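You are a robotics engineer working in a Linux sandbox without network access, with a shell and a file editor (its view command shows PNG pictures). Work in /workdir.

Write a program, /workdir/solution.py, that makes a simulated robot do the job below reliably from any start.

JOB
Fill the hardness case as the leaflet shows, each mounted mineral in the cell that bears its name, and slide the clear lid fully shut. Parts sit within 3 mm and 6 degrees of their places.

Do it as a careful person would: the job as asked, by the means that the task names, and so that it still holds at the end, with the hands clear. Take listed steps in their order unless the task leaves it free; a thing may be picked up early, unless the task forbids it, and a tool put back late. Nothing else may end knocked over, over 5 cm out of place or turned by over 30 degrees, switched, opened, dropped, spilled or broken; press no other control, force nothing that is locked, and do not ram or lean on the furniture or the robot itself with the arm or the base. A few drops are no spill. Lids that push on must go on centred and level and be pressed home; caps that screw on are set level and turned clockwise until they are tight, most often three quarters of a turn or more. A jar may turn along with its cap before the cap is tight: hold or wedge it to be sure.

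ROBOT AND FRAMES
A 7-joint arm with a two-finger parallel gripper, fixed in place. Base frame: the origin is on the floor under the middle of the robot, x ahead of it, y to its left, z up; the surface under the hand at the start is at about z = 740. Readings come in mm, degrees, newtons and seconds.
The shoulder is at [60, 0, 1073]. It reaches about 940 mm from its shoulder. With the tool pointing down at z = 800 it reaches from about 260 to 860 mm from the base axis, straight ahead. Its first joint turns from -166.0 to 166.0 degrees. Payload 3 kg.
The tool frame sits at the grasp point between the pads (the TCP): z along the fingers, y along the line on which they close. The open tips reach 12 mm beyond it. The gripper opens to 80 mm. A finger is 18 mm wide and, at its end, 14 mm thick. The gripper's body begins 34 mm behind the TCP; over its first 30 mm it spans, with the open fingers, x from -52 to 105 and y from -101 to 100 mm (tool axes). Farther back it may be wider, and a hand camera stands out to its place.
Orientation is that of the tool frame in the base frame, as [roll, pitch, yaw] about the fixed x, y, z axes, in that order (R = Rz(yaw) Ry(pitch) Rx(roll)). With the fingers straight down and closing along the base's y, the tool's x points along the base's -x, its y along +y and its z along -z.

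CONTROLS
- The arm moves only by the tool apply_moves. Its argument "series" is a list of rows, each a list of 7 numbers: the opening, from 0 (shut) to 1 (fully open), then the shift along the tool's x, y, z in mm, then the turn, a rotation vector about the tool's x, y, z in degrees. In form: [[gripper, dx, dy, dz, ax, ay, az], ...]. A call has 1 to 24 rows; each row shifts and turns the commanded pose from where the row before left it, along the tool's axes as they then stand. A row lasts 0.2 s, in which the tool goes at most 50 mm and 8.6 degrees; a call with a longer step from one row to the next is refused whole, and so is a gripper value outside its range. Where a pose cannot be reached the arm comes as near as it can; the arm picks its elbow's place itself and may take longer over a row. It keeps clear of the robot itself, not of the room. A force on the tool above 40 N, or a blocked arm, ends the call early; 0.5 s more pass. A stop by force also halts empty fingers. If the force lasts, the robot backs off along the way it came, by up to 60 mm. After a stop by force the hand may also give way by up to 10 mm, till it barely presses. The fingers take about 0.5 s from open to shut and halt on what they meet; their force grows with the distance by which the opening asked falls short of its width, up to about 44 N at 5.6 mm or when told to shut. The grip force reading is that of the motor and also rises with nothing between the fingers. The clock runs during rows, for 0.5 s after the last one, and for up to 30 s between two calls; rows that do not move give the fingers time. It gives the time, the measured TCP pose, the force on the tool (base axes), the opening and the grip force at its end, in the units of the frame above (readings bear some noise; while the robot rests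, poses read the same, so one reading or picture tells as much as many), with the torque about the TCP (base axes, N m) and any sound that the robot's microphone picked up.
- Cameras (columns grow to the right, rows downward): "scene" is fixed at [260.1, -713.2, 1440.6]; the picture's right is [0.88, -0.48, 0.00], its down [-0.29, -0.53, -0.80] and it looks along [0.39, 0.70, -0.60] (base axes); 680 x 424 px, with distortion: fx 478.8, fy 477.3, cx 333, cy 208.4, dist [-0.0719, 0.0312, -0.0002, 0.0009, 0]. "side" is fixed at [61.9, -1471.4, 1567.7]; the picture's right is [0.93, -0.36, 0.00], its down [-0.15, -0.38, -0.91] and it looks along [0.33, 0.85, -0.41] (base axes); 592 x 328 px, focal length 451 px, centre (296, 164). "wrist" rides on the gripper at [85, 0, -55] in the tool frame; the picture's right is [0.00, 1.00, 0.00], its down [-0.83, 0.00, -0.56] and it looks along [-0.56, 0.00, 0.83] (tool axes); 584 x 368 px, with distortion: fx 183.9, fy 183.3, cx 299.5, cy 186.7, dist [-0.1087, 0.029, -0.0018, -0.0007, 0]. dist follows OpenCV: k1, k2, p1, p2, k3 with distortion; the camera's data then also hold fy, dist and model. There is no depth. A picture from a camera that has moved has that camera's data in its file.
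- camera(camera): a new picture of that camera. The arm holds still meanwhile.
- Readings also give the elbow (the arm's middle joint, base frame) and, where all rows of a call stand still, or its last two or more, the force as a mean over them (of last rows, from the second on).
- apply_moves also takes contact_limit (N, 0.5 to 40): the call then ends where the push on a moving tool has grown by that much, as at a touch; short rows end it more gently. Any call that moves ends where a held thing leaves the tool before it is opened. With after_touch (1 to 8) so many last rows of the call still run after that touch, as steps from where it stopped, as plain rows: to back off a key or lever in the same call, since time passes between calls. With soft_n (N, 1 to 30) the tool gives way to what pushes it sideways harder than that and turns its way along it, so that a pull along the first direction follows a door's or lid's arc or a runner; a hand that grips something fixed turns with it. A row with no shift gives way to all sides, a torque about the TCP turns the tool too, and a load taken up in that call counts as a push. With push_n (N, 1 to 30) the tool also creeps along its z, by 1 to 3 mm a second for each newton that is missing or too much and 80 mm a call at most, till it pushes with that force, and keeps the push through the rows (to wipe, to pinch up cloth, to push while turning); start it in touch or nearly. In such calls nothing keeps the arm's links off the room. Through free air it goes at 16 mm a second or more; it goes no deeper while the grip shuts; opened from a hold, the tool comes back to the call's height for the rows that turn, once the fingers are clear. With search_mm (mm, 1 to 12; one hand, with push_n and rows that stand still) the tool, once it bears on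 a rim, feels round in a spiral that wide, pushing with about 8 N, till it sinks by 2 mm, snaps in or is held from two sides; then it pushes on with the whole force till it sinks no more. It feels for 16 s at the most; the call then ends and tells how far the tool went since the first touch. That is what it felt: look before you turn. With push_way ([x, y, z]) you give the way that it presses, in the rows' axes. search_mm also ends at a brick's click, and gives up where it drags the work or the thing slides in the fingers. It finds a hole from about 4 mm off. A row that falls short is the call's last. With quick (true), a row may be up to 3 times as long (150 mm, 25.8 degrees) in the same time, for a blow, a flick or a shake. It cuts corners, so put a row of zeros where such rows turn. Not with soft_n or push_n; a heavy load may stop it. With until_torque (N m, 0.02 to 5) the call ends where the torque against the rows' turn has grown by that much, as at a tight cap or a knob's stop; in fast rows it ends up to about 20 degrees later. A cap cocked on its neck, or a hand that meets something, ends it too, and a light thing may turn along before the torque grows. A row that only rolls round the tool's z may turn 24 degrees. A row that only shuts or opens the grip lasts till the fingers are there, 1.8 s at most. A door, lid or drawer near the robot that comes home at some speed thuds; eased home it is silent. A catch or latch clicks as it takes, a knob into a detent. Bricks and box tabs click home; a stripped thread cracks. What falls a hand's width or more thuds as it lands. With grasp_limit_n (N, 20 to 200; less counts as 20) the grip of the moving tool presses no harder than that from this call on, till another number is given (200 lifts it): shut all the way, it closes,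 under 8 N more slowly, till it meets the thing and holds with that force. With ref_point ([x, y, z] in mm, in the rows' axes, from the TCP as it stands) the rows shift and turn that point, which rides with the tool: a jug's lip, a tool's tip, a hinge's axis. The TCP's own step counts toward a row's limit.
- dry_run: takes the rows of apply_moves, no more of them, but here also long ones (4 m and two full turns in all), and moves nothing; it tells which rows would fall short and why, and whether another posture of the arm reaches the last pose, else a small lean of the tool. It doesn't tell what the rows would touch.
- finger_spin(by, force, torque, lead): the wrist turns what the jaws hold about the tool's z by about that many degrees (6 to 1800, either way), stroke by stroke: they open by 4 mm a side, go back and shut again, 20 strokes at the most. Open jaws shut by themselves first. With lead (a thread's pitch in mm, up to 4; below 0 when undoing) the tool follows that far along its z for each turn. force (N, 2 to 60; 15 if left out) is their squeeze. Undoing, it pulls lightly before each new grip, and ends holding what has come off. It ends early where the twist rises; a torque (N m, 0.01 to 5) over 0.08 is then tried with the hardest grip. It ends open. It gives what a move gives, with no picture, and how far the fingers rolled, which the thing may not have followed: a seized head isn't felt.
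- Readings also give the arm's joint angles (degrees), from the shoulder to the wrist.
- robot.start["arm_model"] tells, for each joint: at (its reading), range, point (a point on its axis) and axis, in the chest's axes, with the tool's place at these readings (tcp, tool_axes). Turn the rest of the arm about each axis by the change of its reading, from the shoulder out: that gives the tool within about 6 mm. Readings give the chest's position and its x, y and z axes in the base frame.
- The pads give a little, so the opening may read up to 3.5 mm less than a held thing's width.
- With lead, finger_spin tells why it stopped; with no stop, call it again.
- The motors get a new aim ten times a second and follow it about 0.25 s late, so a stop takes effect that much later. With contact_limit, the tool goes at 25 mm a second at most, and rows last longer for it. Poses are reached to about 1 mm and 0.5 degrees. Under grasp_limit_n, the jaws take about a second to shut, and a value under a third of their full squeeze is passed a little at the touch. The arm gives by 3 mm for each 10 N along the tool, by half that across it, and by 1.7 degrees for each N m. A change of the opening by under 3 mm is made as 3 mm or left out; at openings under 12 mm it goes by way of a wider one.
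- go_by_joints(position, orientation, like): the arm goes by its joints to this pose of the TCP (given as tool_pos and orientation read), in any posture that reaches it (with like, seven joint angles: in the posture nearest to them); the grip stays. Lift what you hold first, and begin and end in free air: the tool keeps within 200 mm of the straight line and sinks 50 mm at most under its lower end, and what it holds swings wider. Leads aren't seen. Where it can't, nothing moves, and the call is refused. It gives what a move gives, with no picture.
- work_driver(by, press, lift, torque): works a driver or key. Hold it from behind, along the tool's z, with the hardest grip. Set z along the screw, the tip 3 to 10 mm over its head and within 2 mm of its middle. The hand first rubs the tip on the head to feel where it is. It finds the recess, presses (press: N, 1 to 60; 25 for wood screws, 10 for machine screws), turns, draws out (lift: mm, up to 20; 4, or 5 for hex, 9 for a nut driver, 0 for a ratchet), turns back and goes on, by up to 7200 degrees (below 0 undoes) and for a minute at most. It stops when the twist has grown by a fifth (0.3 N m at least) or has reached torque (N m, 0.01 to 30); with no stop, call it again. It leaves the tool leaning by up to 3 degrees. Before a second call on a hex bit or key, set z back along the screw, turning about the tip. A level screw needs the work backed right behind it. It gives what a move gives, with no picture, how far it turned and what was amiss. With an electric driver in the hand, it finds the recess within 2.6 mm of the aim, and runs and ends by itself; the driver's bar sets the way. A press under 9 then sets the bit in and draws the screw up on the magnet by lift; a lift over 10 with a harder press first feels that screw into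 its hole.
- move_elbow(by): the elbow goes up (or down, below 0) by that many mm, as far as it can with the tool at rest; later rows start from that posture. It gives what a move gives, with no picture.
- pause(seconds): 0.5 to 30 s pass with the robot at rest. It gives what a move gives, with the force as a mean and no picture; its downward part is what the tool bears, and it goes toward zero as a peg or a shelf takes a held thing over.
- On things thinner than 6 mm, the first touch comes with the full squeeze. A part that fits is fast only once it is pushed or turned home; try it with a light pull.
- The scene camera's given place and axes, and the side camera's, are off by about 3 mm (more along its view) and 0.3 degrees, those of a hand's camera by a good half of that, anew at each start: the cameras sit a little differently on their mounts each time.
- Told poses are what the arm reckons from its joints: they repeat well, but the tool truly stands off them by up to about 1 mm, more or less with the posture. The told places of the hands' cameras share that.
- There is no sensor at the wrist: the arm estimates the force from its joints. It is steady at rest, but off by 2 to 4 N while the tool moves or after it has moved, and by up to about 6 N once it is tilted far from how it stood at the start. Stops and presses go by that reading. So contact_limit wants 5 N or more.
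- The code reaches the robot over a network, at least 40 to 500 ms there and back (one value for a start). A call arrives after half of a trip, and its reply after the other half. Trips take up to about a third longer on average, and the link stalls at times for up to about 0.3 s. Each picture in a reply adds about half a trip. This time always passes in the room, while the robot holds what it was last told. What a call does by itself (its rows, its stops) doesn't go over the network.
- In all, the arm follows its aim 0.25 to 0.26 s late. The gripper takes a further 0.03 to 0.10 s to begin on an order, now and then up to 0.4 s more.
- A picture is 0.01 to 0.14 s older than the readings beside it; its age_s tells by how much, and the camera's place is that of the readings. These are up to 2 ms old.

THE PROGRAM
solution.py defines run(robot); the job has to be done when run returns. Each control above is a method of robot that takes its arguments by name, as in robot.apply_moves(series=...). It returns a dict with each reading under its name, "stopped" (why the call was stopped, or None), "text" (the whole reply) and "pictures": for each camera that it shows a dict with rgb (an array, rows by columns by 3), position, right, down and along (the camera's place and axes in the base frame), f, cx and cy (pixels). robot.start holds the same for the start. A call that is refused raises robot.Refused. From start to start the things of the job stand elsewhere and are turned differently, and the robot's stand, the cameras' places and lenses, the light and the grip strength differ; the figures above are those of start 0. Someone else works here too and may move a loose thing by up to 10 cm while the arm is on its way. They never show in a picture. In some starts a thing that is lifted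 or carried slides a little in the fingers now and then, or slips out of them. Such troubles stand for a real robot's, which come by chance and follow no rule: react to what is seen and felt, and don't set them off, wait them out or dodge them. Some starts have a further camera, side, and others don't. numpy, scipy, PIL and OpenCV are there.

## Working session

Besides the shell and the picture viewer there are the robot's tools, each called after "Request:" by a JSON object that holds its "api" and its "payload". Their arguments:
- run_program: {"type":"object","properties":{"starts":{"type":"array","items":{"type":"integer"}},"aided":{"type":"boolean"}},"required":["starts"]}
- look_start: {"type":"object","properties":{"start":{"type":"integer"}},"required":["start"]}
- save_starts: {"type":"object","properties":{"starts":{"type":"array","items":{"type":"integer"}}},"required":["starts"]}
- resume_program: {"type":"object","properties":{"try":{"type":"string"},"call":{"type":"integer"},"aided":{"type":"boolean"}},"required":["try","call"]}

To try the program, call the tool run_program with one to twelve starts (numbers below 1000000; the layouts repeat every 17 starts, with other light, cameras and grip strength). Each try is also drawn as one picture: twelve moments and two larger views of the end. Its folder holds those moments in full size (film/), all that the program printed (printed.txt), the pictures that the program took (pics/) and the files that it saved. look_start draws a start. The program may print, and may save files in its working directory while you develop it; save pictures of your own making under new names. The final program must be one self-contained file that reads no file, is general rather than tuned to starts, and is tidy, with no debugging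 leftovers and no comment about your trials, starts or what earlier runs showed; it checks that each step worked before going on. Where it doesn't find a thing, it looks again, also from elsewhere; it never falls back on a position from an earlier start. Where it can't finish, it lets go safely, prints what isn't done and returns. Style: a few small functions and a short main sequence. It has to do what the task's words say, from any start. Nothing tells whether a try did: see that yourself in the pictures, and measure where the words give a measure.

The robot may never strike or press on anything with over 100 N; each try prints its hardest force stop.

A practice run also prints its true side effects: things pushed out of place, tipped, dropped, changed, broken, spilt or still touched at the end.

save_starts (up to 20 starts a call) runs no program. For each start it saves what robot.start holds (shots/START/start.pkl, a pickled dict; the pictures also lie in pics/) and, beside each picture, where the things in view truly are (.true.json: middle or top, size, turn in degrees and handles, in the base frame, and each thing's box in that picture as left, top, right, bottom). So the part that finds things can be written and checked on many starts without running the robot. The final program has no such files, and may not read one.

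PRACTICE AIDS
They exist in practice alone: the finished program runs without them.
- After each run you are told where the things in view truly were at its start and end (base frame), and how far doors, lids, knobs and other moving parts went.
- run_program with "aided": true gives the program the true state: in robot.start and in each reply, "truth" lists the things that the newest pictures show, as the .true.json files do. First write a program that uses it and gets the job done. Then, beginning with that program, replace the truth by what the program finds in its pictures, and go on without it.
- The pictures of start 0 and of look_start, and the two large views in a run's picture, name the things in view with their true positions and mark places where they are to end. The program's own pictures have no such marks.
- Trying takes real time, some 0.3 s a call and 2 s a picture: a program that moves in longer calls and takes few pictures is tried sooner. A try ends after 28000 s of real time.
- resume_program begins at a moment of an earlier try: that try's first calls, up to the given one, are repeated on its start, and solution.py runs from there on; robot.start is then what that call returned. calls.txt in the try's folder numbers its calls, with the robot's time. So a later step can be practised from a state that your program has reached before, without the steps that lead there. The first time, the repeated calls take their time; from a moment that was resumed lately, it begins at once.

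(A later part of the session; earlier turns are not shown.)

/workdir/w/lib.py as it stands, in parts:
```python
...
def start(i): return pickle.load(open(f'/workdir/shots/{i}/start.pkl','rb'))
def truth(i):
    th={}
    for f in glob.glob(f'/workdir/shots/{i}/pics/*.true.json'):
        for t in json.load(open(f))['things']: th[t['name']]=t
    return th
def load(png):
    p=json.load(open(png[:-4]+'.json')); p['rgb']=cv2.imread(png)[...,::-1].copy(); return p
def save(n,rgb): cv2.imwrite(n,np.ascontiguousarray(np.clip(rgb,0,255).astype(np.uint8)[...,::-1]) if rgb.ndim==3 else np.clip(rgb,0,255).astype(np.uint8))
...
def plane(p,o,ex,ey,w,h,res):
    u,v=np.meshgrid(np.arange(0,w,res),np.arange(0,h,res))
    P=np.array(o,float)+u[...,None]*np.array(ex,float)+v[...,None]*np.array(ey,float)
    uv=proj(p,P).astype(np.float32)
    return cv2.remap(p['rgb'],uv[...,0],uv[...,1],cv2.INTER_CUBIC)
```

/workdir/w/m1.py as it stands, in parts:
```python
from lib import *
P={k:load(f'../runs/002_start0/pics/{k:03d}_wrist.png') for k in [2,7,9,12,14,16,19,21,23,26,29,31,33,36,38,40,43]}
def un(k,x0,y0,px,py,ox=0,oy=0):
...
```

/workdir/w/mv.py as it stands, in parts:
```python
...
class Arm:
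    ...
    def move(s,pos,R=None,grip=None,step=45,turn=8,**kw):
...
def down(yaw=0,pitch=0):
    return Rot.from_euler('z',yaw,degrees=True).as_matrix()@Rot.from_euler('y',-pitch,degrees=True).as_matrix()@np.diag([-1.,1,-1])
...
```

View /workdir/w/o750.png

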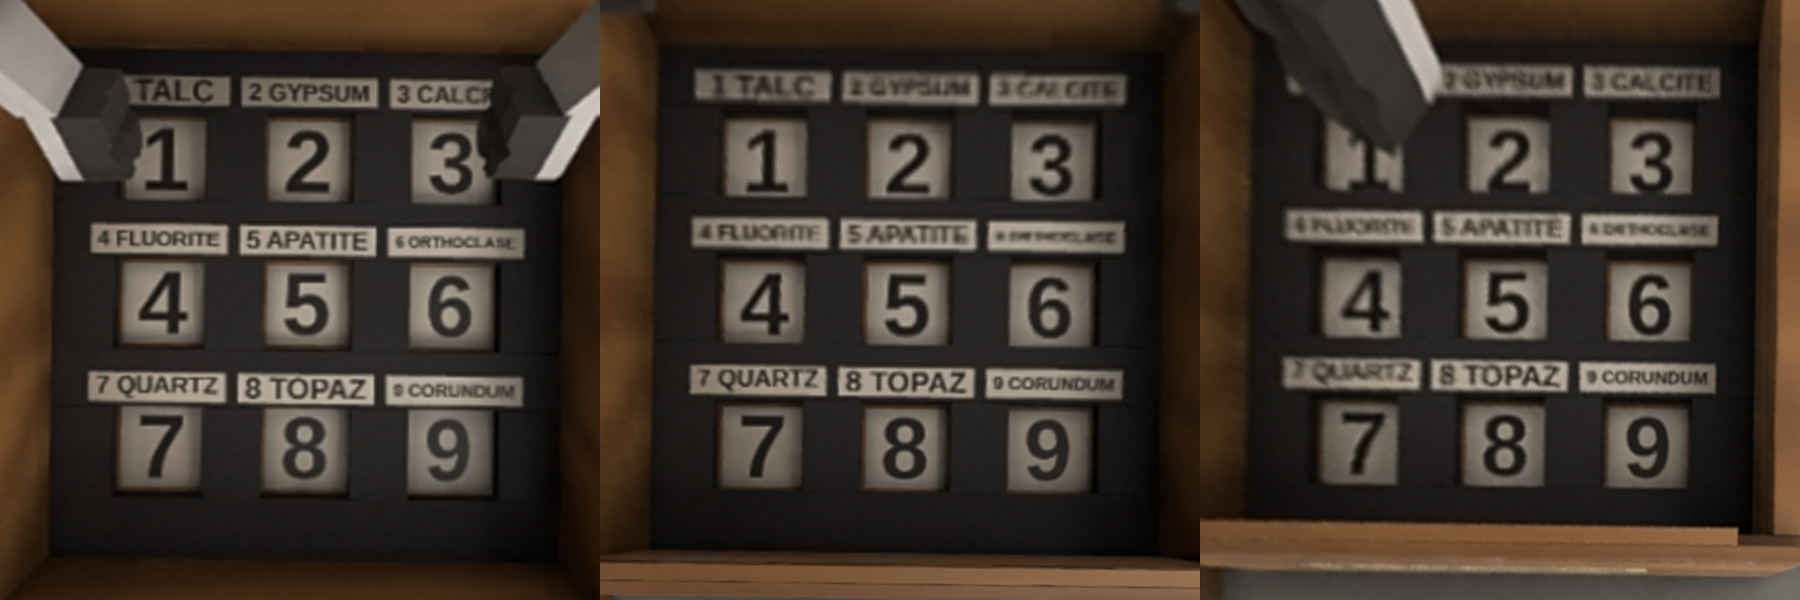

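```bash
cd /workdir/w; cat > m2.py <<'E'
from lib import *
P={k:load(f'../runs/002_start0/pics/{k:03d}_wrist.png') for k in [2,7,9,12,14,16,19,21,23,26,29,31,33,36,38,40,43]}
# front faces of orthoclase mount, and lid ortho
ims=[]
ims.append(plane(P[40],[586-17,220+30,790],[0,-1,0],[0,0,-1],60,50,.12))
ims.append(plane(P[43],[680-17,154+30,790],[0,-1,0],[0,0,-1],60,50,.12))
ims.append(plane(P[43],[586+30,220-17,790],[-1,0,0],[0,0,-1],60,50,.12))
for im in ims:
    for z in range(745,790,5): cv2.line(im,(0,int((790-z)/.12)),(20,int((790-z)/.12)),(255,255,0),1); cv2.putText(im,str(z),(22,int((790-z)/.12)+4),0,.4,(255,255,0))
save('a.png',np.hstack(ims))
ims=[plane(P[k],[653+150,-316+150,760],[0,-1,0],[-1,0,0],300,300,.4) for k in (29,26,31,33)]
ims=[np.clip((im.astype(float)-70)*2.5,0,255) for im in ims]
save('b.png',np.vstack([np.hstack(ims[:2]),np.hstack(ims[2:])]))
E
python3 m2.py
```

```text
(no output)
```

View /workdir/w/a.png

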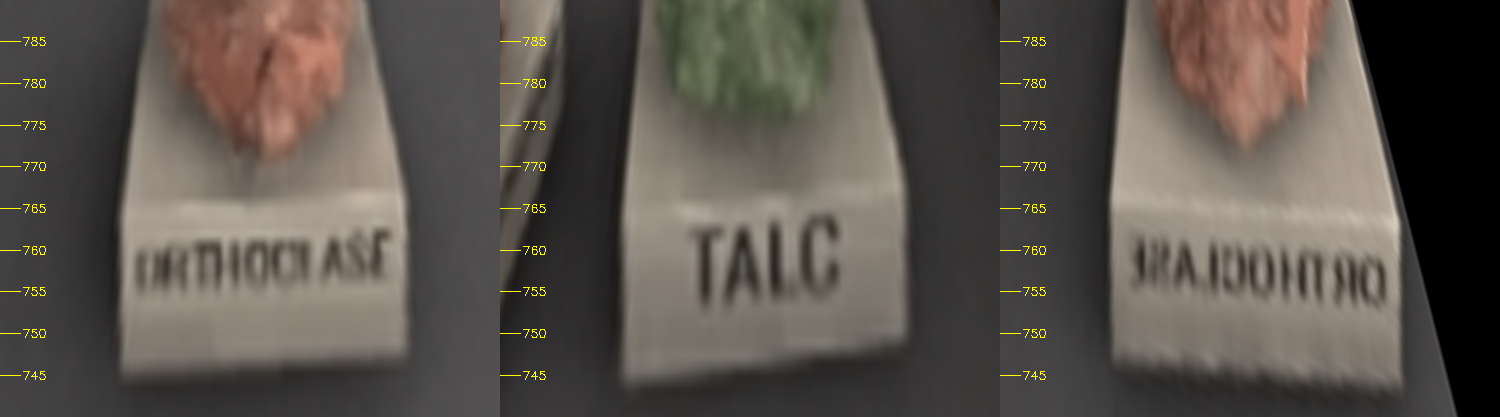

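View /workdir/w/b.png

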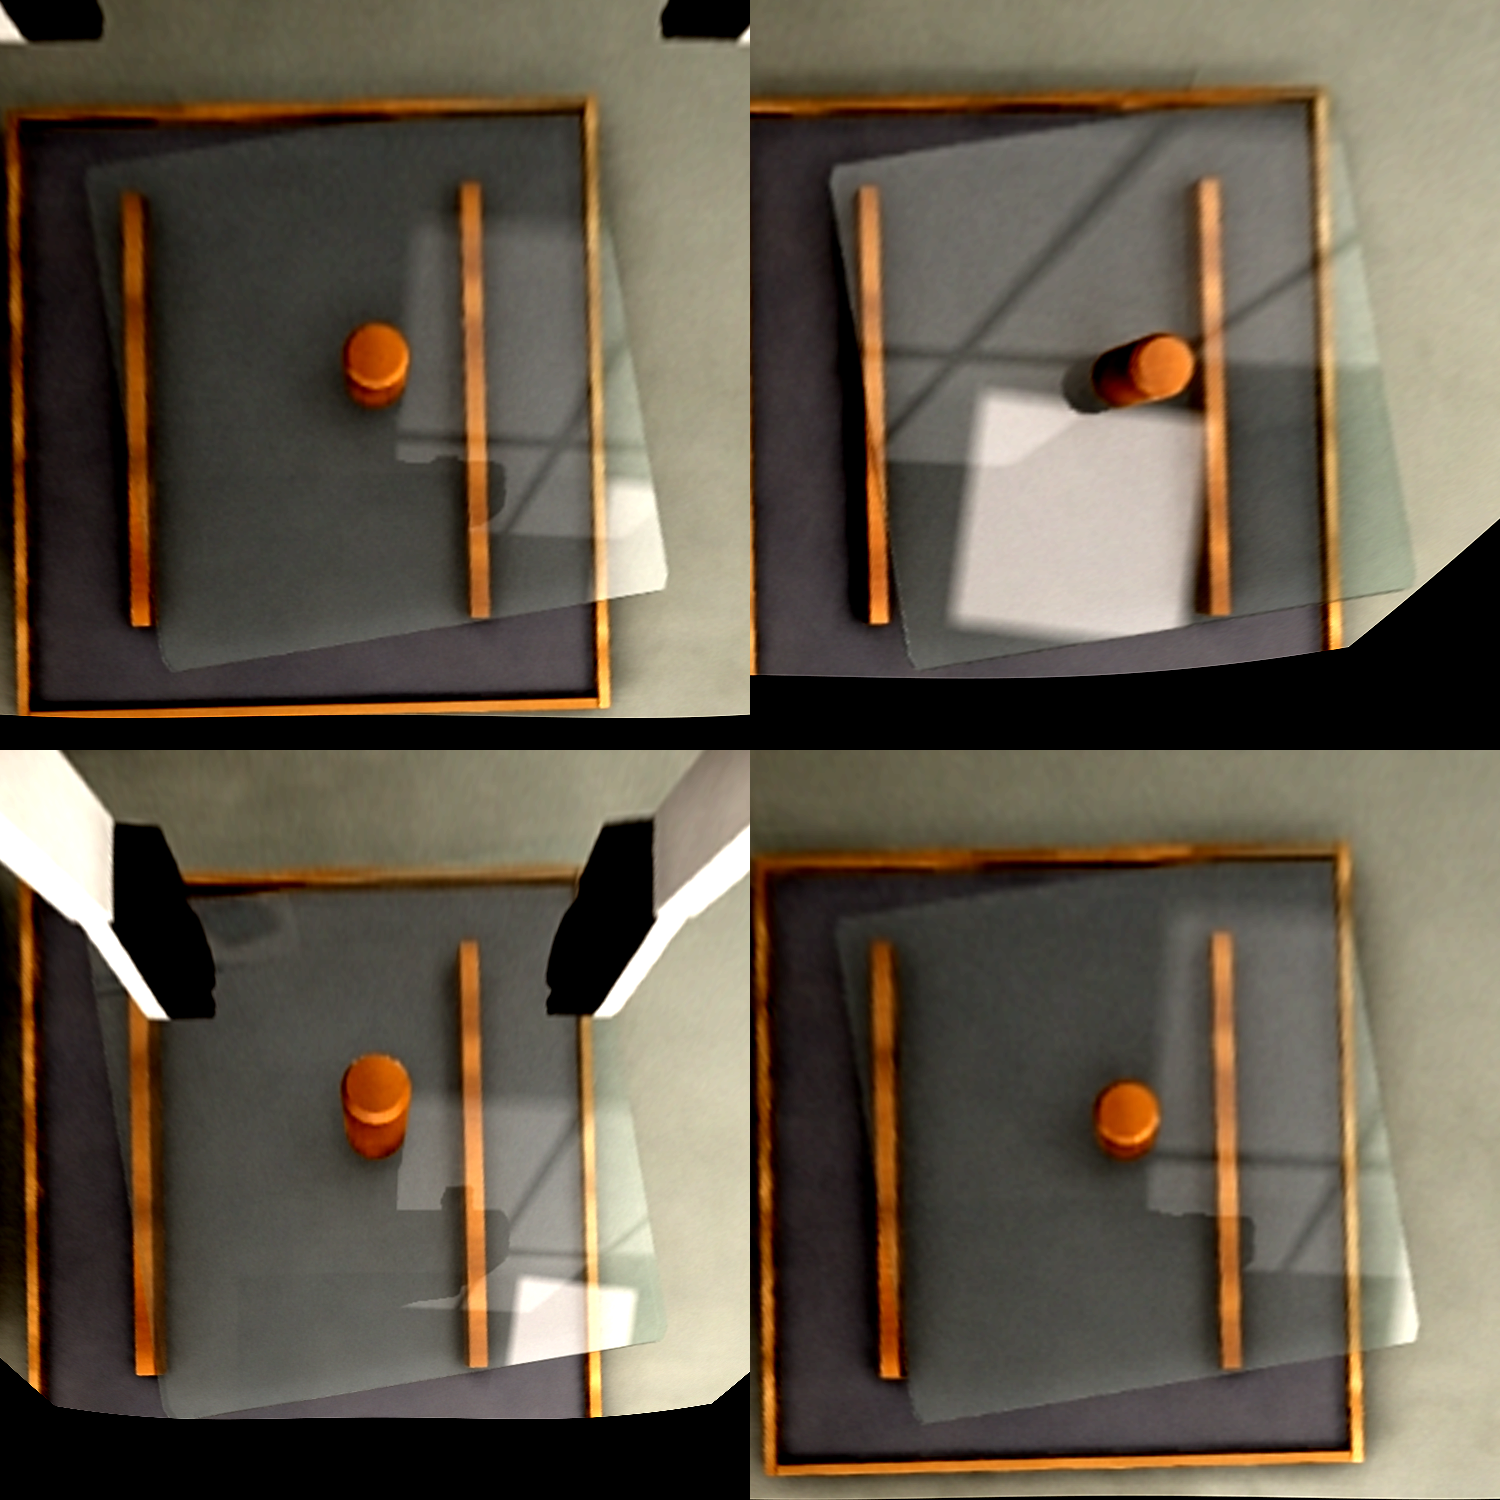

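```bash
cd /workdir; cat w/mv.py > solution.py; cat >> solution.py <<'E'
def run(robot):
    a=Arm(robot)
    r=a.move([680,-20,900],down(0,0))
    print(r['text']); print({k:type(v) for k,v in r.items()})
    def p(tag,r): print(tag,r['time'],r['tool_pos'],r['orientation'],r['contact_force'],r['opening'],r['gripper_force'])
    p('arr',r)
    for i in range(2): p('pause',robot.pause(seconds=0.5))
    for i in range(2): p('zero',robot.apply_moves(series=[[1,0,0,0,0,0,0]]))
    for d in [(0.3,0,0),(0.3,0,0),(0.3,0,0),(0.3,0,0),(-1,0,0),(-1,0,0),(0,.5,0),(0,.5,0),(0,.5,0),(0,-1,0),(0,-1,0),(0,0,1),(0,0,1),(0,0,-1),(0,0,-1),(0,0,10),(0,0,10),(0,0,-10),(10,0,0),(-10,0,0),(0,10,0),(0,-10,0)]:
        p(str(d),robot.apply_moves(series=[[1,*d,0,0,0]]))
    for d in [(0,0,.3),(0,0,.3),(0,0,-.6),(.3,0,0),(.3,0,0),(-.6,0,0),(0,.3,0),(0,.3,0),(0,-.6,0)]:
        p('rot'+str(d),robot.apply_moves(series=[[1,0,0,0,*d]]))
    for i in range(3):
        p('far',robot.apply_moves(series=[[1,0,45,0,0,0,0]]*5))
        p('zero',robot.apply_moves(series=[[1,0,0,0,0,0,0]]))
        p('back',robot.apply_moves(series=[[1,0,-45,0,0,0,0]]*5))
        p('zero',robot.apply_moves(series=[[1,0,0,0,0,0,0]]))
    for g in (0.6,0.55,0.5,0.425,0.3,0,1):
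        p('g%.2f'%g,robot.apply_moves(series=[[g,0,0,0,0,0,0]]))
        r=robot.camera(camera='wrist')
    print(r.keys(), r['pictures'].keys())
    print(robot.dry_run(series=[[1,-300,0,0,0,0,0]]))
E
```

```text
(no output)
```

Request:
{"api": "run_program", "payload": {"starts": [17], "aided": true}}

```text
start 17: the program ran to its end; ended at 52 s after 63 calls; force stops 0; side effects: none; picture: runs/003_start17/film.png
truly, at the start (base frame, mm): hardness case middle [680.0, -22.0, 771.0], turned -91.0 degrees; mounted talc middle [680.0, 154.0, 768.0], turned -86.0 degrees; mounted gypsum middle [758.0, 306.0, 766.0], turned -97.0 degrees; mounted calcite middle [538.0, 377.0, 756.0], turned 171.0 degrees; mounted fluorite middle [779.0, 183.0, 766.0], turned -10.0 degrees; mounted apatite middle [674.0, 296.0, 767.0], turned -179.0 degrees; mounted orthoclase middle [586.0, 220.0, 766.0], turned 2.0 degrees; mounted quartz middle [615.0, 318.0, 766.0], turned -166.0 degrees; mounted topaz middle [669.0, 389.0, 759.0], turned 60.0 degrees; mounted corundum middle [670.0, 203.0, 766.0], turned 83.0 degrees; sliding lid middle [653.0, -316.0, 769.0], turned 9.0 degrees; mineral board middle [680.0, 230.0, 746.0], turned -90.0 degrees
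truly, at the end (base frame, mm): hardness case middle [680.0, -22.0, 771.0], turned -91.0 degrees; mounted talc middle [680.0, 154.0, 768.0], turned -86.0 degrees; mounted gypsum middle [758.0, 306.0, 766.0], turned -97.0 degrees; mounted calcite middle [538.0, 377.0, 756.0], turned 171.0 degrees; mounted fluorite middle [779.0, 183.0, 766.0], turned -10.0 degrees; mounted apatite middle [674.0, 296.0, 767.0], turned -179.0 degrees; mounted orthoclase middle [586.0, 220.0, 766.0], turned 2.0 degrees; mounted quartz middle [615.0, 318.0, 766.0], turned -166.0 degrees; mounted topaz middle [669.0, 389.0, 759.0], turned 60.0 degrees; mounted corundum middle [670.0, 203.0, 766.0], turned 83.0 degrees; sliding lid middle [653.0, -316.0, 769.0], turned 9.0 degrees; hardness case leaflet middle [955.0, -29.0, 873.0], turned -85.0 degrees; mineral board middle [680.0, 230.0, 746.0], turned -90.0 degrees; lid board middle [645.0, -287.0, 748.0], turned -89.0 degrees
[-180.0, 0.0, 180.0] [-1.3, -0.4, -1.3] 80.0 0.1
dict_keys(['stopped', 'text', 'taken', 'truth', 'pictures']) dict_keys(['wrist'])
{'stopped': None, 'text': 'would fall short: row 1 (row 1: the arm is stretched; short by 114.0 mm and 0.0 degrees; no clear posture reaches the last pose from here)', 'would fall short': 'row 1 (row 1: the arm is stretched; short by 114.0 mm and 0.0 degrees; no clear posture reaches the last pose from here)', 'truth': [{'name': 'hardness case', 'centre': [680.0, -22.0, 771.0], 'size': [218.0, 218.0, 63.0], 'yaw': -91.0, 'tilt': 0, 'foot_top_z': [740.0, 803.0]}, {'name': 'mounted talc', 'centre': [680.0, 154.0, 768.0], 'size': [34.0, 34.0, 38.0], 'yaw': -86.0, 'tilt': 0, 'foot_top_z': [749.0, 787.0]}, {'name': 'mounted gypsum', 'centre': [758.0, 306.0, 766.0], 'size': [34.0, 34.0, 34.0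], 'yaw': -97.0, 'tilt': 0, 'foot_top_z': [749.0, 783.0]}, {'name': 'mounted calcite', 'centre': [538.0, 377.0, 756.0], 'size': [34.0, 34.0, 33.0], 'yaw': 171.0, 'tilt': 0, 'foot_top_z': [740.0, 773.0]}, {'name': 'mounted fluorite', 'centre': [779.0, 183.0, 766.0], 'size': [34.0, 34.0, 35.0], 'yaw': -10.0, 'tilt': 0, 'foot_top_z': [749.0, 784.0]}, {'name': 'mounted apatite', 'centre': [674.0, 296.0, 767.0], 'size': [34.0, 34.0, 35.0], 'yaw': -179.0, 'tilt': 0, 'foot_top_z': [749.0, 784.0]}, {'name': 'mounted orthoclase', 'centre': [586.0, 220.0, 766.0], 'size': [34.0, 34.0, 33.0], 'yaw': 2.0, 'tilt': 0, 'foot_top_z': [749.0, 782.0]}, {'name': 'mounted quartz', 'centre': [615.0, 318.0, 766.0], 'size': [34.0, 34.0, 34.0], 'yaw': -166.0, 'tilt': 0, 'foot_top_z': [749.0, 783.0]}, {'name': 'mounted topaz', 'centre': [669.0, 389.0, 759.0], 'size': [34.0, 34.0, 37.0], 'yaw': 60.0, 'tilt': 0, 'foot_top_z': [740.0, 777.0]}, {'name': 'mounted corundum', 'centre': [670.0, 203.0, 766.0], 'size': [34.0, 34.0, 35.0], 'yaw': 83.0, 'tilt': 0, 'foot_top_z': [749.0, 784.0]}, {'name': 'sliding lid', 'centre': [653.0, -316.0, 769.0], 'size': [208.0, 207.0, 24.0], 'yaw': 9.0, 'tilt': 0, 'foot_top_z': [757.0, 781.0]}, {'name': 'hardness case leaflet', 'centre': [955.0, -29.0, 873.0], 'size': [420.0, 193.0, 265.0], 'yaw': -85.0, 'tilt': 0, 'foot_top_z': [740.0, 1005.0]}, {'name': 'mineral board', 'centre': [680.0, 230.0, 746.0], 'size': [250.0, 260.0, 12.0], 'yaw': -90.0, 'tilt': 0, 'foot_top_z': [740.0, 752.0]}, {'name': 'lid board', 'centre': [645.0, -287.0, 748.0], 'size': [250.0, 260.0, 17.0], 'yaw': -89.0, 'tilt': 0, 'foot_top_z': [740.0, 757.0]}], 'pictures': {}}
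```

```bash
cd /workdir; cat runs/003*/printed.txt; cat runs/003*/pics/000_wrist.json
```

```text
time: 2.0
tool_pos: [680.1, -20.9, 899.9]
orientation: [179.9, -0.1, -180.0]
contact_force: [-0.8, -1.1, 2.2]
ft_torque: [0.17, -0.08, -0.03]
opening: 80.0
gripper_force: 0.2
joint angles: [6.6, 24.9, -9.1, 111.3, 5.6, 44.3, -5.6]
elbow: [266.9, 10.9, 1325.0]
joints allow a turn about the tool's z of: [150.0, -240.0]
chest position: [0.1, 0.1, 1072.9]
chest axes: [[1.0, -0.0001, 0.0], [0.0001, 1.0, 0.0], [0.0, 0.0, 1.0]]
{'stopped': <class 'NoneType'>, 'text': <class 'str'>, 'time': <class 'float'>, 'tool_pos': <class 'list'>, 'orientation': <class 'list'>, 'contact_force': <class 'list'>, 'ft_torque': <class 'list'>, 'opening': <class 'float'>, 'gripper_force': <class 'float'>, 'joint angles': <class 'list'>, 'elbow': <class 'list'>, "joints allow a turn about the tool's z of": <class 'list'>, 'chest position': <class 'list'>, 'chest axes': <class 'list'>, 'truth': <class 'list'>, 'pictures': <class 'dict'>}
arr 2.0 [680.1, -20.9, 899.9] [179.9, -0.1, -180.0] [-0.8, -1.1, 2.2] 80.0 0.2
pause 3.0 [679.8, -20.2, 900.2] [180.0, 0.0, -180.0] [-0.9, -1.9, 1.0] 80.0 0.0
pause 4.1 [679.8, -20.2, 900.2] [180.0, 0.0, -180.0] [-0.9, -1.8, 0.9] 80.0 0.1
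zero 4.8 [679.8, -20.2, 900.2] [180.0, 0.0, -180.0] [-0.9, -1.9, 0.9] 80.0 0.0
zero 5.6 [679.8, -20.2, 900.2] [180.0, 0.0, -180.0] [-1.0, -2.0, 1.0] 80.0 0.0
(0.3, 0, 0) 6.3 [679.8, -20.2, 900.2] [180.0, 0.0, -180.0] [-1.0, -1.9, 1.0] 80.0 0.1
(0.3, 0, 0) 7.1 [679.4, -19.6, 900.0] [180.0, 0.0, -180.0] [-0.3, -1.1, 1.1] 80.0 0.1
(0.3, 0, 0) 7.9 [679.4, -19.6, 899.9] [180.0, 0.0, -180.0] [-0.4, -1.2, 0.8] 80.0 0.1
(0.3, 0, 0) 8.6 [679.4, -19.7, 899.8] [180.0, 0.0, -180.0] [-0.4, -1.3, 0.8] 80.0 0.1
(-1, 0, 0) 9.4 [679.4, -19.7, 899.9] [180.0, 0.0, -180.0] [-0.5, -1.1, 0.7] 80.0 0.1
(-1, 0, 0) 10.1 [680.5, -20.1, 899.6] [180.0, 0.0, -180.0] [1.4, -1.2, 0.3] 80.0 0.1
(0, 0.5, 0) 10.9 [680.6, -20.3, 900.0] [180.0, 0.0, -180.0] [1.4, -1.1, 0.5] 80.0 0.1
(0, 0.5, 0) 11.7 [680.5, -18.9, 899.9] [180.0, 0.0, -180.0] [1.9, -0.1, 0.8] 80.0 0.2
(0, 0.5, 0) 12.4 [680.5, -19.0, 900.0] [180.0, 0.0, -180.0] [1.8, -0.1, 0.8] 80.0 0.1
(0, -1, 0) 13.2 [680.5, -19.0, 899.9] [180.0, 0.0, -180.0] [1.9, -0.1, 0.8] 80.0 0.1
(0, -1, 0) 13.9 [680.5, -20.6, 900.0] [180.0, 0.0, -180.0] [0.9, -0.3, 0.8] 80.0 0.0
(0, 0, 1) 14.7 [680.7, -20.5, 898.7] [180.0, 0.0, -180.0] [0.7, 0.7, -0.1] 80.0 0.0
(0, 0, 1) 15.4 [680.6, -20.5, 897.5] [180.0, 0.0, -180.0] [0.5, 0.0, 0.1] 80.0 0.0
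(0, 0, -1) 16.2 [680.4, -20.6, 898.9] [180.0, 0.0, -180.0] [0.4, -0.5, 0.1] 80.0 0.0
(0, 0, -1) 16.9 [680.5, -20.4, 900.0] [180.0, 0.0, -180.0] [-1.2, -0.8, 0.1] 80.0 0.0
(0, 0, 10) 17.7 [680.8, -20.7, 890.6] [180.0, 0.1, -180.0] [0.4, -1.2, 1.0] 80.0 0.0
(0, 0, 10) 18.4 [680.4, -20.8, 879.8] [180.0, 0.0, -180.0] [-0.6, -0.7, 1.3] 80.0 0.0
(0, 0, -10) 19.2 [680.4, -20.8, 889.9] [180.0, 0.1, -180.0] [-1.0, -0.9, 0.9] 80.0 0.1
(10, 0, 0) 20.0 [670.6, -20.4, 889.5] [180.0, 0.0, -180.0] [-0.8, -0.5, 1.2] 80.0 0.0
(-10, 0, 0) 20.7 [680.1, -20.5, 890.0] [180.0, 0.0, -180.0] [0.7, -1.2, 1.1] 80.0 0.1
(0, 10, 0) 21.5 [680.3, -10.5, 889.7] [-179.9, 0.0, -180.0] [1.4, -1.2, 1.6] 80.0 0.1
(0, -10, 0) 22.2 [680.5, -20.4, 889.8] [180.0, 0.0, -180.0] [-1.5, -0.8, -0.3] 80.0 0.1
rot(0, 0, 0.3) 23.0 [680.5, -20.4, 889.8] [180.0, 0.0, -180.0] [-1.5, -0.8, -0.3] 80.0 0.1
rot(0, 0, 0.3) 23.7 [680.5, -20.3, 889.9] [180.0, 0.0, 179.5] [-1.0, -0.4, 0.6] 80.0 0.1
rot(0, 0, -0.6) 24.5 [680.5, -20.4, 889.9] [-180.0, 0.0, 180.0] [-0.3, -0.2, 0.9] 80.0 0.2
rot(0.3, 0, 0) 25.2 [680.5, -20.4, 889.9] [-180.0, 0.0, 180.0] [-0.3, -0.1, 0.9] 80.0 0.1
rot(0.3, 0, 0) 26.0 [680.6, -20.0, 889.9] [-179.3, 0.1, -180.0] [-0.4, 0.1, 1.3] 80.0 0.2
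rot(-0.6, 0, 0) 26.8 [680.5, -20.4, 889.9] [-180.0, 0.0, 180.0] [-0.6, -1.2, 0.2] 80.0 0.0
rot(0, 0.3, 0) 27.5 [680.6, -20.3, 889.9] [-180.0, 0.0, 180.0] [-0.6, -1.3, 0.3] 80.0 0.0
rot(0, 0.3, 0) 28.3 [680.6, -20.3, 889.8] [-180.0, -0.7, 180.0] [-0.6, -1.0, 0.8] 80.0 0.0
rot(0, -0.6, 0) 29.0 [680.7, -20.4, 890.1] [180.0, 0.1, -180.0] [-0.4, -0.4, 0.6] 80.0 0.0
far 30.6 [680.6, 205.4, 889.2] [-179.8, 0.0, 179.9] [-0.1, -1.4, -0.3] 80.0 0.1
zero 31.4 [680.6, 204.5, 889.4] [180.0, 0.0, 180.0] [0.6, -0.2, -0.1] 80.0 0.0
back 32.9 [680.9, -20.5, 890.1] [179.8, 0.0, -179.9] [0.2, -2.5, 0.0] 80.0 0.1
zero 33.7 [680.8, -20.7, 890.0] [180.0, 0.0, 180.0] [0.4, -2.1, 0.3] 80.0 0.1
far 35.2 [680.4, 204.7, 889.6] [-179.8, 0.0, 179.9] [-0.3, -1.2, 1.1] 80.0 0.1
zero 36.0 [680.6, 205.2, 889.9] [180.0, 0.0, 180.0] [-0.3, -1.9, 1.1] 80.0 0.1
back 37.5 [680.5, -19.9, 889.9] [179.8, 0.0, -179.9] [-0.3, 0.3, -0.4] 80.0 0.1
zero 38.3 [680.5, -20.8, 889.7] [-180.0, 0.0, 180.0] [0.2, -0.5, -0.4] 80.0 0.0
far 40.6 [680.8, 203.1, 890.2] [-180.0, 0.0, 180.0] [0.5, -2.6, 1.4] 80.0 0.0
zero 42.1 [680.6, 204.5, 890.0] [-180.0, 0.0, 180.0] [0.1, -0.9, 1.3] 80.0 0.1
back 43.6 [680.4, -20.3, 890.3] [179.8, 0.0, -179.9] [-0.4, 0.5, -0.4] 80.0 0.1
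zero 44.4 [680.4, -20.1, 890.2] [-180.0, 0.0, 180.0] [-1.3, -0.4, -1.3] 80.0 0.0
g0.60 45.4 [680.4, -20.1, 890.2] [-180.0, 0.0, 180.0] [-1.3, -0.4, -1.3] 48.1 0.1
g0.55 46.7 [680.4, -20.1, 890.2] [-180.0, 0.0, 180.0] [-1.3, -0.3, -1.3] 44.1 0.0
g0.50 47.6 [680.4, -20.1, 890.2] [-180.0, 0.0, 180.0] [-1.3, -0.4, -1.3] 40.1 0.2
g0.42 48.6 [680.4, -20.1, 890.2] [-180.0, 0.0, 180.0] [-1.3, -0.4, -1.3] 34.0 0.1
g0.30 49.5 [680.4, -20.1, 890.2] [-180.0, 0.0, 180.0] [-1.3, -0.4, -1.3] 23.9 0.0
g0.00 50.5 [680.4, -20.1, 890.2] [-180.0, 0.0, 180.0] [-1.3, -0.4, -1.3] 0.0 17.1
g1.00 51.8 [680.4, -20.1, 890.2] [-180.0, 0.0, 180.0] [-1.3, -0.4, -1.3] 80.0 0.1
dict_keys(['stopped', 'text', 'taken', 'truth', 'pictures']) dict_keys(['wrist'])
{'stopped': None, 'text': 'would fall short: row 1 (row 1: the arm is stretched; short by 114.0 mm and 0.0 degrees; no clear posture reaches the last pose from here)', 'would fall short': 'row 1 (row 1: the arm is stretched; short by 114.0 mm and 0.0 degrees; no clear posture reaches the last pose from here)', 'truth': [{'name': 'hardness case', 'centre': [680.0, -22.0, 771.0], 'size': [218.0, 218.0, 63.0], 'yaw': -91.0, 'tilt': 0, 'foot_top_z': [740.0, 803.0]}, {'name': 'mounted talc', 'centre': [680.0, 154.0, 768.0], 'size': [34.0, 34.0, 38.0], 'yaw': -86.0, 'tilt': 0, 'foot_top_z': [749.0, 787.0]}, {'name': 'mounted gypsum', 'centre': [758.0, 306.0, 766.0], 'size': [34.0, 34.0, 34.0], 'yaw': -97.0, 'tilt': 0, 'foot_top_z': [749.0, 783.0]}, {'name': 'mounted calcite', 'centre': [538.0, 377.0, 756.0], 'size': [34.0, 34.0, 33.0], 'yaw': 171.0, 'tilt': 0, 'foot_top_z': [740.0, 773.0]}, {'name': 'mounted fluorite', 'centre': [779.0, 183.0, 766.0], 'size': [34.0, 34.0, 35.0], 'yaw': -10.0, 'tilt': 0, 'foot_top_z': [749.0, 784.0]}, {'name': 'mounted apatite',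 'centre': [674.0, 296.0, 767.0], 'size': [34.0, 34.0, 35.0], 'yaw': -179.0, 'tilt': 0, 'foot_top_z': [749.0, 784.0]}, {'name': 'mounted orthoclase', 'centre': [586.0, 220.0, 766.0], 'size': [34.0, 34.0, 33.0], 'yaw': 2.0, 'tilt': 0, 'foot_top_z': [749.0, 782.0]}, {'name': 'mounted quartz', 'centre': [615.0, 318.0, 766.0], 'size': [34.0, 34.0, 34.0], 'yaw': -166.0, 'tilt': 0, 'foot_top_z': [749.0, 783.0]}, {'name': 'mounted topaz', 'centre': [669.0, 389.0, 759.0], 'size': [34.0, 34.0, 37.0], 'yaw': 60.0, 'tilt': 0, 'foot_top_z': [740.0, 777.0]}, {'name': 'mounted corundum', 'centre': [670.0, 203.0, 766.0], 'size': [34.0, 34.0, 35.0], 'yaw': 83.0, 'tilt': 0, 'foot_top_z': [749.0, 784.0]}, {'name': 'sliding lid', 'centre': [653.0, -316.0, 769.0], 'size': [208.0, 207.0, 24.0], 'yaw': 9.0, 'tilt': 0, 'foot_top_z': [757.0, 781.0]}, {'name': 'hardness case leaflet', 'centre': [955.0, -29.0, 873.0], 'size': [420.0, 193.0, 265.0], 'yaw': -85.0, 'tilt': 0, 'foot_top_z': [740.0, 1005.0]}, {'name': 'mineral board', 'centre': [680.0, 230.0, 746.0], 'size': [250.0, 260.0, 12.0], 'yaw': -90.0, 'tilt': 0, 'foot_top_z': [740.0, 752.0]}, {'name': 'lid board', 'centre': [645.0, -287.0, 748.0], 'size': [250.0, 260.0, 17.0], 'yaw': -89.0, 'tilt': 0, 'foot_top_z': [740.0, 757.0]}], 'pictures': {}}
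{"position": [419.9, 183.5, 1086.4], "right": [-0.0, 1.0, -0.0009], "down": [0.8266, 0.0005, 0.5628], "along": [0.5628, -0.0008, -0.8266], "f": 183.9, "cx": 299.5, "cy": 186.7, "fy": 183.3, "dist": [-0.1087, 0.029, -0.0018, -0.0007, 0], "model": "radial", "age_s": 0.028}
```

```bash
cd /workdir/w; python3 -c "
from lib import *
for i in range(17):
    T=truth(i); M={n[8:]:t for n,t in T.items() if n.startswith('mounted')}
    out=[]
    for n,t in M.items():
        x,y,_=t['centre']; r=np.hypot(x-60,y); az=np.degrees(np.arctan2(y,x-60))
        if r>770: out.append((n,int(r),int(t['foot_top_z'][0]),int((t['yaw']-az+45)%90-45)))
    P=np.array([t['centre'][:2] for t in M.values()]); D=np.linalg.norm(P[:,None]-P[None],axis=2)+np.eye(9)*999
    c=T['hardness case']; l=T['sliding lid']
    print(i,out,'mind',D.min().round(),'casegap',round(P[:,1].min()-c['centre'][1]-109),'lid r',int(np.hypot(l['centre'][0]-60,l['centre'][1])),'tilt',l['tilt'], 'lid-case',l['centre'][1]-c['centre'][1])
for i in range(17):
    d=start(i)['pictures']; print(i,[ (k,v['f'],v['cx'],v['cy'],v['rgb'].shape[:2],np.round(v.get('dist',[0])[0],3)) for k,v in d.items()])
print(start(3)['arm_model'])
"

```

```text
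0 [] mind 50.0 casegap 67 lid r 671 tilt 0 lid-case -294.0
1 [('talc', 832, 740, -2)] mind 56.0 casegap 67 lid r 553 tilt 7 lid-case -352.0
2 [('gypsum', 823, 749, -28), ('apatite', 856, 740, 31), ('quartz', 770, 749, -31)] mind 58.0 casegap 73 lid r 769 tilt 6 lid-case -380.0
3 [('quartz', 831, 740, 22)] mind 65.0 casegap 78 lid r 567 tilt 0 lid-case -302.0
4 [('gypsum', 824, 740, -28)] mind 61.0 casegap 77 lid r 619 tilt 0 lid-case -341.0
5 [('gypsum', 777, 740, 36)] mind 55.0 casegap 72 lid r 710 tilt 0 lid-case -341.0
6 [('orthoclase', 784, 749, 37), ('quartz', 775, 740, -36)] mind 60.0 casegap 76 lid r 592 tilt 0 lid-case -329.0
7 [] mind 65.0 casegap 61 lid r 777 tilt 0 lid-case -368.0
8 [('apatite', 778, 740, -5)] mind 55.0 casegap 63 lid r 653 tilt 0 lid-case -326.0
9 [('quartz', 791, 749, 37)] mind 67.0 casegap 80 lid r 657 tilt 0 lid-case -319.0
10 [] mind 69.0 casegap 74 lid r 745 tilt 0 lid-case -341.0
11 [] mind 63.0 casegap 80 lid r 691 tilt 0 lid-case -303.0
12 [] mind 67.0 casegap 74 lid r 661 tilt 6 lid-case -371.0
13 [('talc', 802, 740, -29)] mind 59.0 casegap 74 lid r 686 tilt 0 lid-case -345.0
14 [('topaz', 825, 740, -4)] mind 63.0 casegap 64 lid r 739 tilt 6 lid-case -384.0
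15 [('fluorite', 779, 749, 41), ('quartz', 864, 740, -15), ('topaz', 771, 740, -21)] mind 58.0 casegap 72 lid r 672 tilt 6 lid-case -368.0
16 [] mind 63.0 casegap 63 lid r 654 tilt 6 lid-case -358.0
0 [('scene', 478.8, 333.0, 208.4, (424, 680), np.float64(-0.072)), ('wrist', 183.9, 299.5, 186.7, (368, 584), np.float64(-0.109)), ('side', 450.6, 296.0, 164.0, (328, 592), np.int64(0))]
1 [('scene', 489.4, 333.0, 208.4, (424, 680), np.float64(-0.072)), ('wrist', 183.9, 299.5, 186.7, (368, 584), np.float64(-0.109)), ('side', 450.6, 296.0, 164.0, (328, 592), np.int64(0))]
2 [('scene', 399.6, 333.0, 208.4, (424, 680), np.float64(-0.072)), ('wrist', 183.9, 299.5, 186.7, (368, 584), np.float64(-0.109)), ('side', 450.6, 296.0, 164.0, (328, 592), np.int64(0))]
3 [('scene', 429.5, 333.0, 208.4, (424, 680), np.float64(-0.072)), ('wrist', 183.9, 299.5, 186.7, (368, 584), np.float64(-0.109)), ('side', 450.6, 296.0, 164.0, (328, 592), np.int64(0))]
4 [('scene', 537.7, 333.0, 208.4, (424, 680), np.float64(-0.072)), ('wrist', 183.9, 299.5, 186.7, (368, 584), np.float64(-0.109)), ('side', 450.6, 296.0, 164.0, (328, 592), np.int64(0))]
5 [('scene', 419.6, 333.0, 208.4, (424, 680), np.float64(-0.072)), ('wrist', 183.9, 299.5, 186.7, (368, 584), np.float64(-0.109)), ('side', 450.6, 296.0, 164.0, (328, 592), np.int64(0))]
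6 [('scene', 414.3, 333.0, 208.4, (424, 680), np.float64(-0.072)), ('wrist', 183.9, 299.5, 186.7, (368, 584), np.float64(-0.109)), ('side', 450.6, 296.0, 164.0, (328, 592), np.int64(0))]
7 [('scene', 537.7, 333.0, 208.4, (424, 680), np.float64(-0.072)), ('wrist', 183.9, 299.5, 186.7, (368, 584), np.float64(-0.109)), ('side', 450.6, 296.0, 164.0, (328, 592), np.int64(0))]
8 [('scene', 537.7, 333.0, 208.4, (424, 680), np.float64(-0.072)), ('wrist', 183.9, 299.5, 186.7, (368, 584), np.float64(-0.109)), ('side', 393.9, 296.0, 164.0, (328, 592), np.int64(0))]
9 [('scene', 471.6, 333.0, 208.4, (424, 680), np.float64(-0.072)), ('wrist', 183.9, 299.5, 186.7, (368, 584), np.float64(-0.109)), ('side', 450.6, 296.0, 164.0, (328, 592), np.int64(0))]
10 [('scene', 537.7, 333.0, 208.4, (424, 680), np.float64(-0.072)), ('wrist', 183.9, 299.5, 186.7, (368, 584), np.float64(-0.109)), ('side', 450.6, 296.0, 164.0, (328, 592), np.int64(0))]
11 [('scene', 537.7, 333.0, 208.4, (424, 680), np.float64(-0.072)), ('wrist', 183.9, 299.5, 186.7, (368, 584), np.float64(-0.109)), ('side', 450.6, 296.0, 164.0, (328, 592), np.int64(0))]
12 [('scene', 461.1, 333.0, 208.4, (424, 680), np.float64(-0.072)), ('wrist', 183.9, 299.5, 186.7, (368, 584), np.float64(-0.109)), ('side', 450.6, 296.0, 164.0, (328, 592), np.int64(0))]
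13 [('scene', 474.4, 333.0, 208.4, (424, 680), np.float64(-0.072)), ('wrist', 183.9, 299.5, 186.7, (368, 584), np.float64(-0.109)), ('side', 450.6, 296.0, 164.0, (328, 592), np.int64(0))]
14 [('scene', 425.4, 333.0, 208.4, (424, 680), np.float64(-0.072)), ('wrist', 183.9, 299.5, 186.7, (368, 584), np.float64(-0.109)), ('side', 450.6, 296.0, 164.0, (328, 592), np.int64(0))]
15 [('scene', 457.7, 333.0, 208.4, (424, 680), np.float64(-0.072)), ('wrist', 183.9, 299.5, 186.7, (368, 584), np.float64(-0.109)), ('side', 343.5, 296.0, 164.0, (328, 592), np.int64(0))]
16 [('scene', 537.7, 333.0, 208.4, (424, 680), np.float64(-0.072)), ('wrist', 183.9, 299.5, 186.7, (368, 584), np.float64(-0.109)), ('side', 450.6, 296.0, 164.0, (328, 592), np.int64(0))]
{'at': [12.4, -22.37, -45.36, 143.28, -19.43, 54.49, -19.16], 'range': [[-164.0, 164.0], [-99.0, 99.0], [-164.0, 164.0], [6.0, 174.0], [-164.0, 164.0], [-33.0, 179.0], [-209.0, 119.0]], 'point': [[60.0, 0.0, 0.0], [60.0, 0.0, 0.0], [-57.4, -25.8, 292.2], [7.5, -71.6, 314.3], [336.4, -214.8, 154.3], [336.4, -214.8, 154.3], [419.5, -243.6, 47.2]], 'axis': [[0.0, 0.0, 1.0], [-0.2148, 0.9767, 0.0], [-0.3716, -0.0817, 0.9248], [0.4918, 0.8276, 0.2708], [0.7687, -0.2665, -0.5815], [0.3277, 0.9448, 0.0001], [-0.0007, 0.0003, -1.0]], 'slides': [False, False, False, False, False, False, False], 'tcp': [419.4, -243.5, -52.8], 'tool_axes': [[-1.0, -0.0006, 0.0007], [-0.0006, 1.0, 0.0003], [-0.0007, 0.0003, -1.0]]}
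```

```bash
cd /workdir; cat w/mv.py > solution.py; cat >> solution.py <<'E'
def run(robot):
    a=Arm(robot)
    s=robot.start['pictures']['scene']
    r_,d_,a_=[np.array(s[k]) for k in('right','down','along')]
    c=np.array(s['position'])+a_*400+d_*40
    out=[]
    R1=np.c_[-r_,a_,d_]; 
    if np.linalg.det(R1)<0: R1=np.c_[-r_,-a_,d_]
    R1=Rot.from_matrix(R1).as_matrix()
    for ang,g in ((0,1),(90,1),(90,.5),(-90,.5)):
        R=R1@Rot.from_euler('z',ang,degrees=True).as_matrix()
        try:
            a.last=robot.go_by_joints(position=list(map(float,c)),orientation=list(map(float,Rot.from_matrix(R).as_euler('xyz',degrees=True))))
            r=robot.apply_moves(series=[[g,0,0,0,0,0,0]]*3)
            out.append((r['tool_pos'],r['orientation'],robot.camera(camera='scene')['pictures']['scene']))
        except robot.Refused as e: print(e)
    pickle.dump(out,open('hand.pkl','wb'))
E
```

```text
(no output)
```

Request:
{"api": "run_program", "payload": {"starts": [0]}}

```text
start 0: the program ran to its end; ended at 20 s after 12 calls; force stops 0; side effects: none; picture: runs/004_start0/film.png
truly, at the start (base frame, mm): hardness case middle [680.0, -22.0, 771.0], turned -91.0 degrees; mounted talc middle [680.0, 154.0, 768.0], turned -86.0 degrees; mounted gypsum middle [758.0, 306.0, 766.0], turned -97.0 degrees; mounted calcite middle [538.0, 377.0, 756.0], turned 171.0 degrees; mounted fluorite middle [779.0, 183.0, 766.0], turned -10.0 degrees; mounted apatite middle [674.0, 296.0, 767.0], turned -179.0 degrees; mounted orthoclase middle [586.0, 220.0, 766.0], turned 2.0 degrees; mounted quartz middle [615.0, 318.0, 766.0], turned -166.0 degrees; mounted topaz middle [669.0, 389.0, 759.0], turned 60.0 degrees; mounted corundum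 middle [670.0, 203.0, 766.0], turned 83.0 degrees; sliding lid middle [653.0, -316.0, 769.0], turned 9.0 degrees
truly, at the end (base frame, mm): hardness case middle [680.0, -22.0, 771.0], turned -91.0 degrees; mounted gypsum middle [758.0, 306.0, 766.0], turned -97.0 degrees; mounted calcite middle [538.0, 377.0, 756.0], turned 171.0 degrees; mounted fluorite middle [779.0, 183.0, 766.0], turned -10.0 degrees; mounted apatite middle [674.0, 296.0, 767.0], turned -179.0 degrees; mounted orthoclase middle [586.0, 220.0, 766.0], turned 2.0 degrees; mounted quartz middle [615.0, 318.0, 766.0], turned -166.0 degrees; mounted topaz middle [669.0, 389.0, 759.0], turned 60.0 degrees; mounted corundum middle [670.0, 203.0, 766.0], turned 83.0 degrees; sliding lid middle [653.0, -316.0, 769.0], turned 9.0 degrees
```

```bash
cd /workdir/w; cat ../runs/004*/printed.txt; ls ../runs/004*; python3 -c "
from lib import *
out=pickle.load(open(glob.glob('../runs/004*/hand.pkl')[0],'rb'))
ims=[]
for i,(p,o,pic) in enumerate(out):
    R=Rot.from_euler('xyz',o,degrees=True).as_matrix(); p=np.array(p)
    ax=R[:,0] if abs(R[:,0]@pic['along'])<.5 else R[:,1]
    im=plane(pic,p-130*ax-170*R[:,2],ax,R[:,2],260,200,.35)
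    for v in range(-120,130,20): cv2.line(im,(int((v+130)/.35),0),(int((v+130)/.35),999),(255,255,0),1); cv2.putText(im,str(v),(int((v+130)/.35)+2,12),0,.4,(255,0,0))
    for v in range(-160,30,20): cv2.line(im,(0,int((v+170)/.35)),(999,int((v+170)/.35)),(255,255,0),1); cv2.putText(im,str(v),(2,int((v+170)/.35)-2),0,.4,(255,0,0))
    im=(im*.4+.6*plane(pic,p-130*ax-170*R[:,2],ax,R[:,2],260,200,.35))
    ims.append(im)
while len(ims)<4: ims.append(ims[0]*0)
save('a.png',np.vstack([np.hstack(ims[:2]),np.hstack(ims[2:])]))
"
```

```text
calls.txt
film
film.png
hand.pkl
pics
printed.txt
solution.py
```

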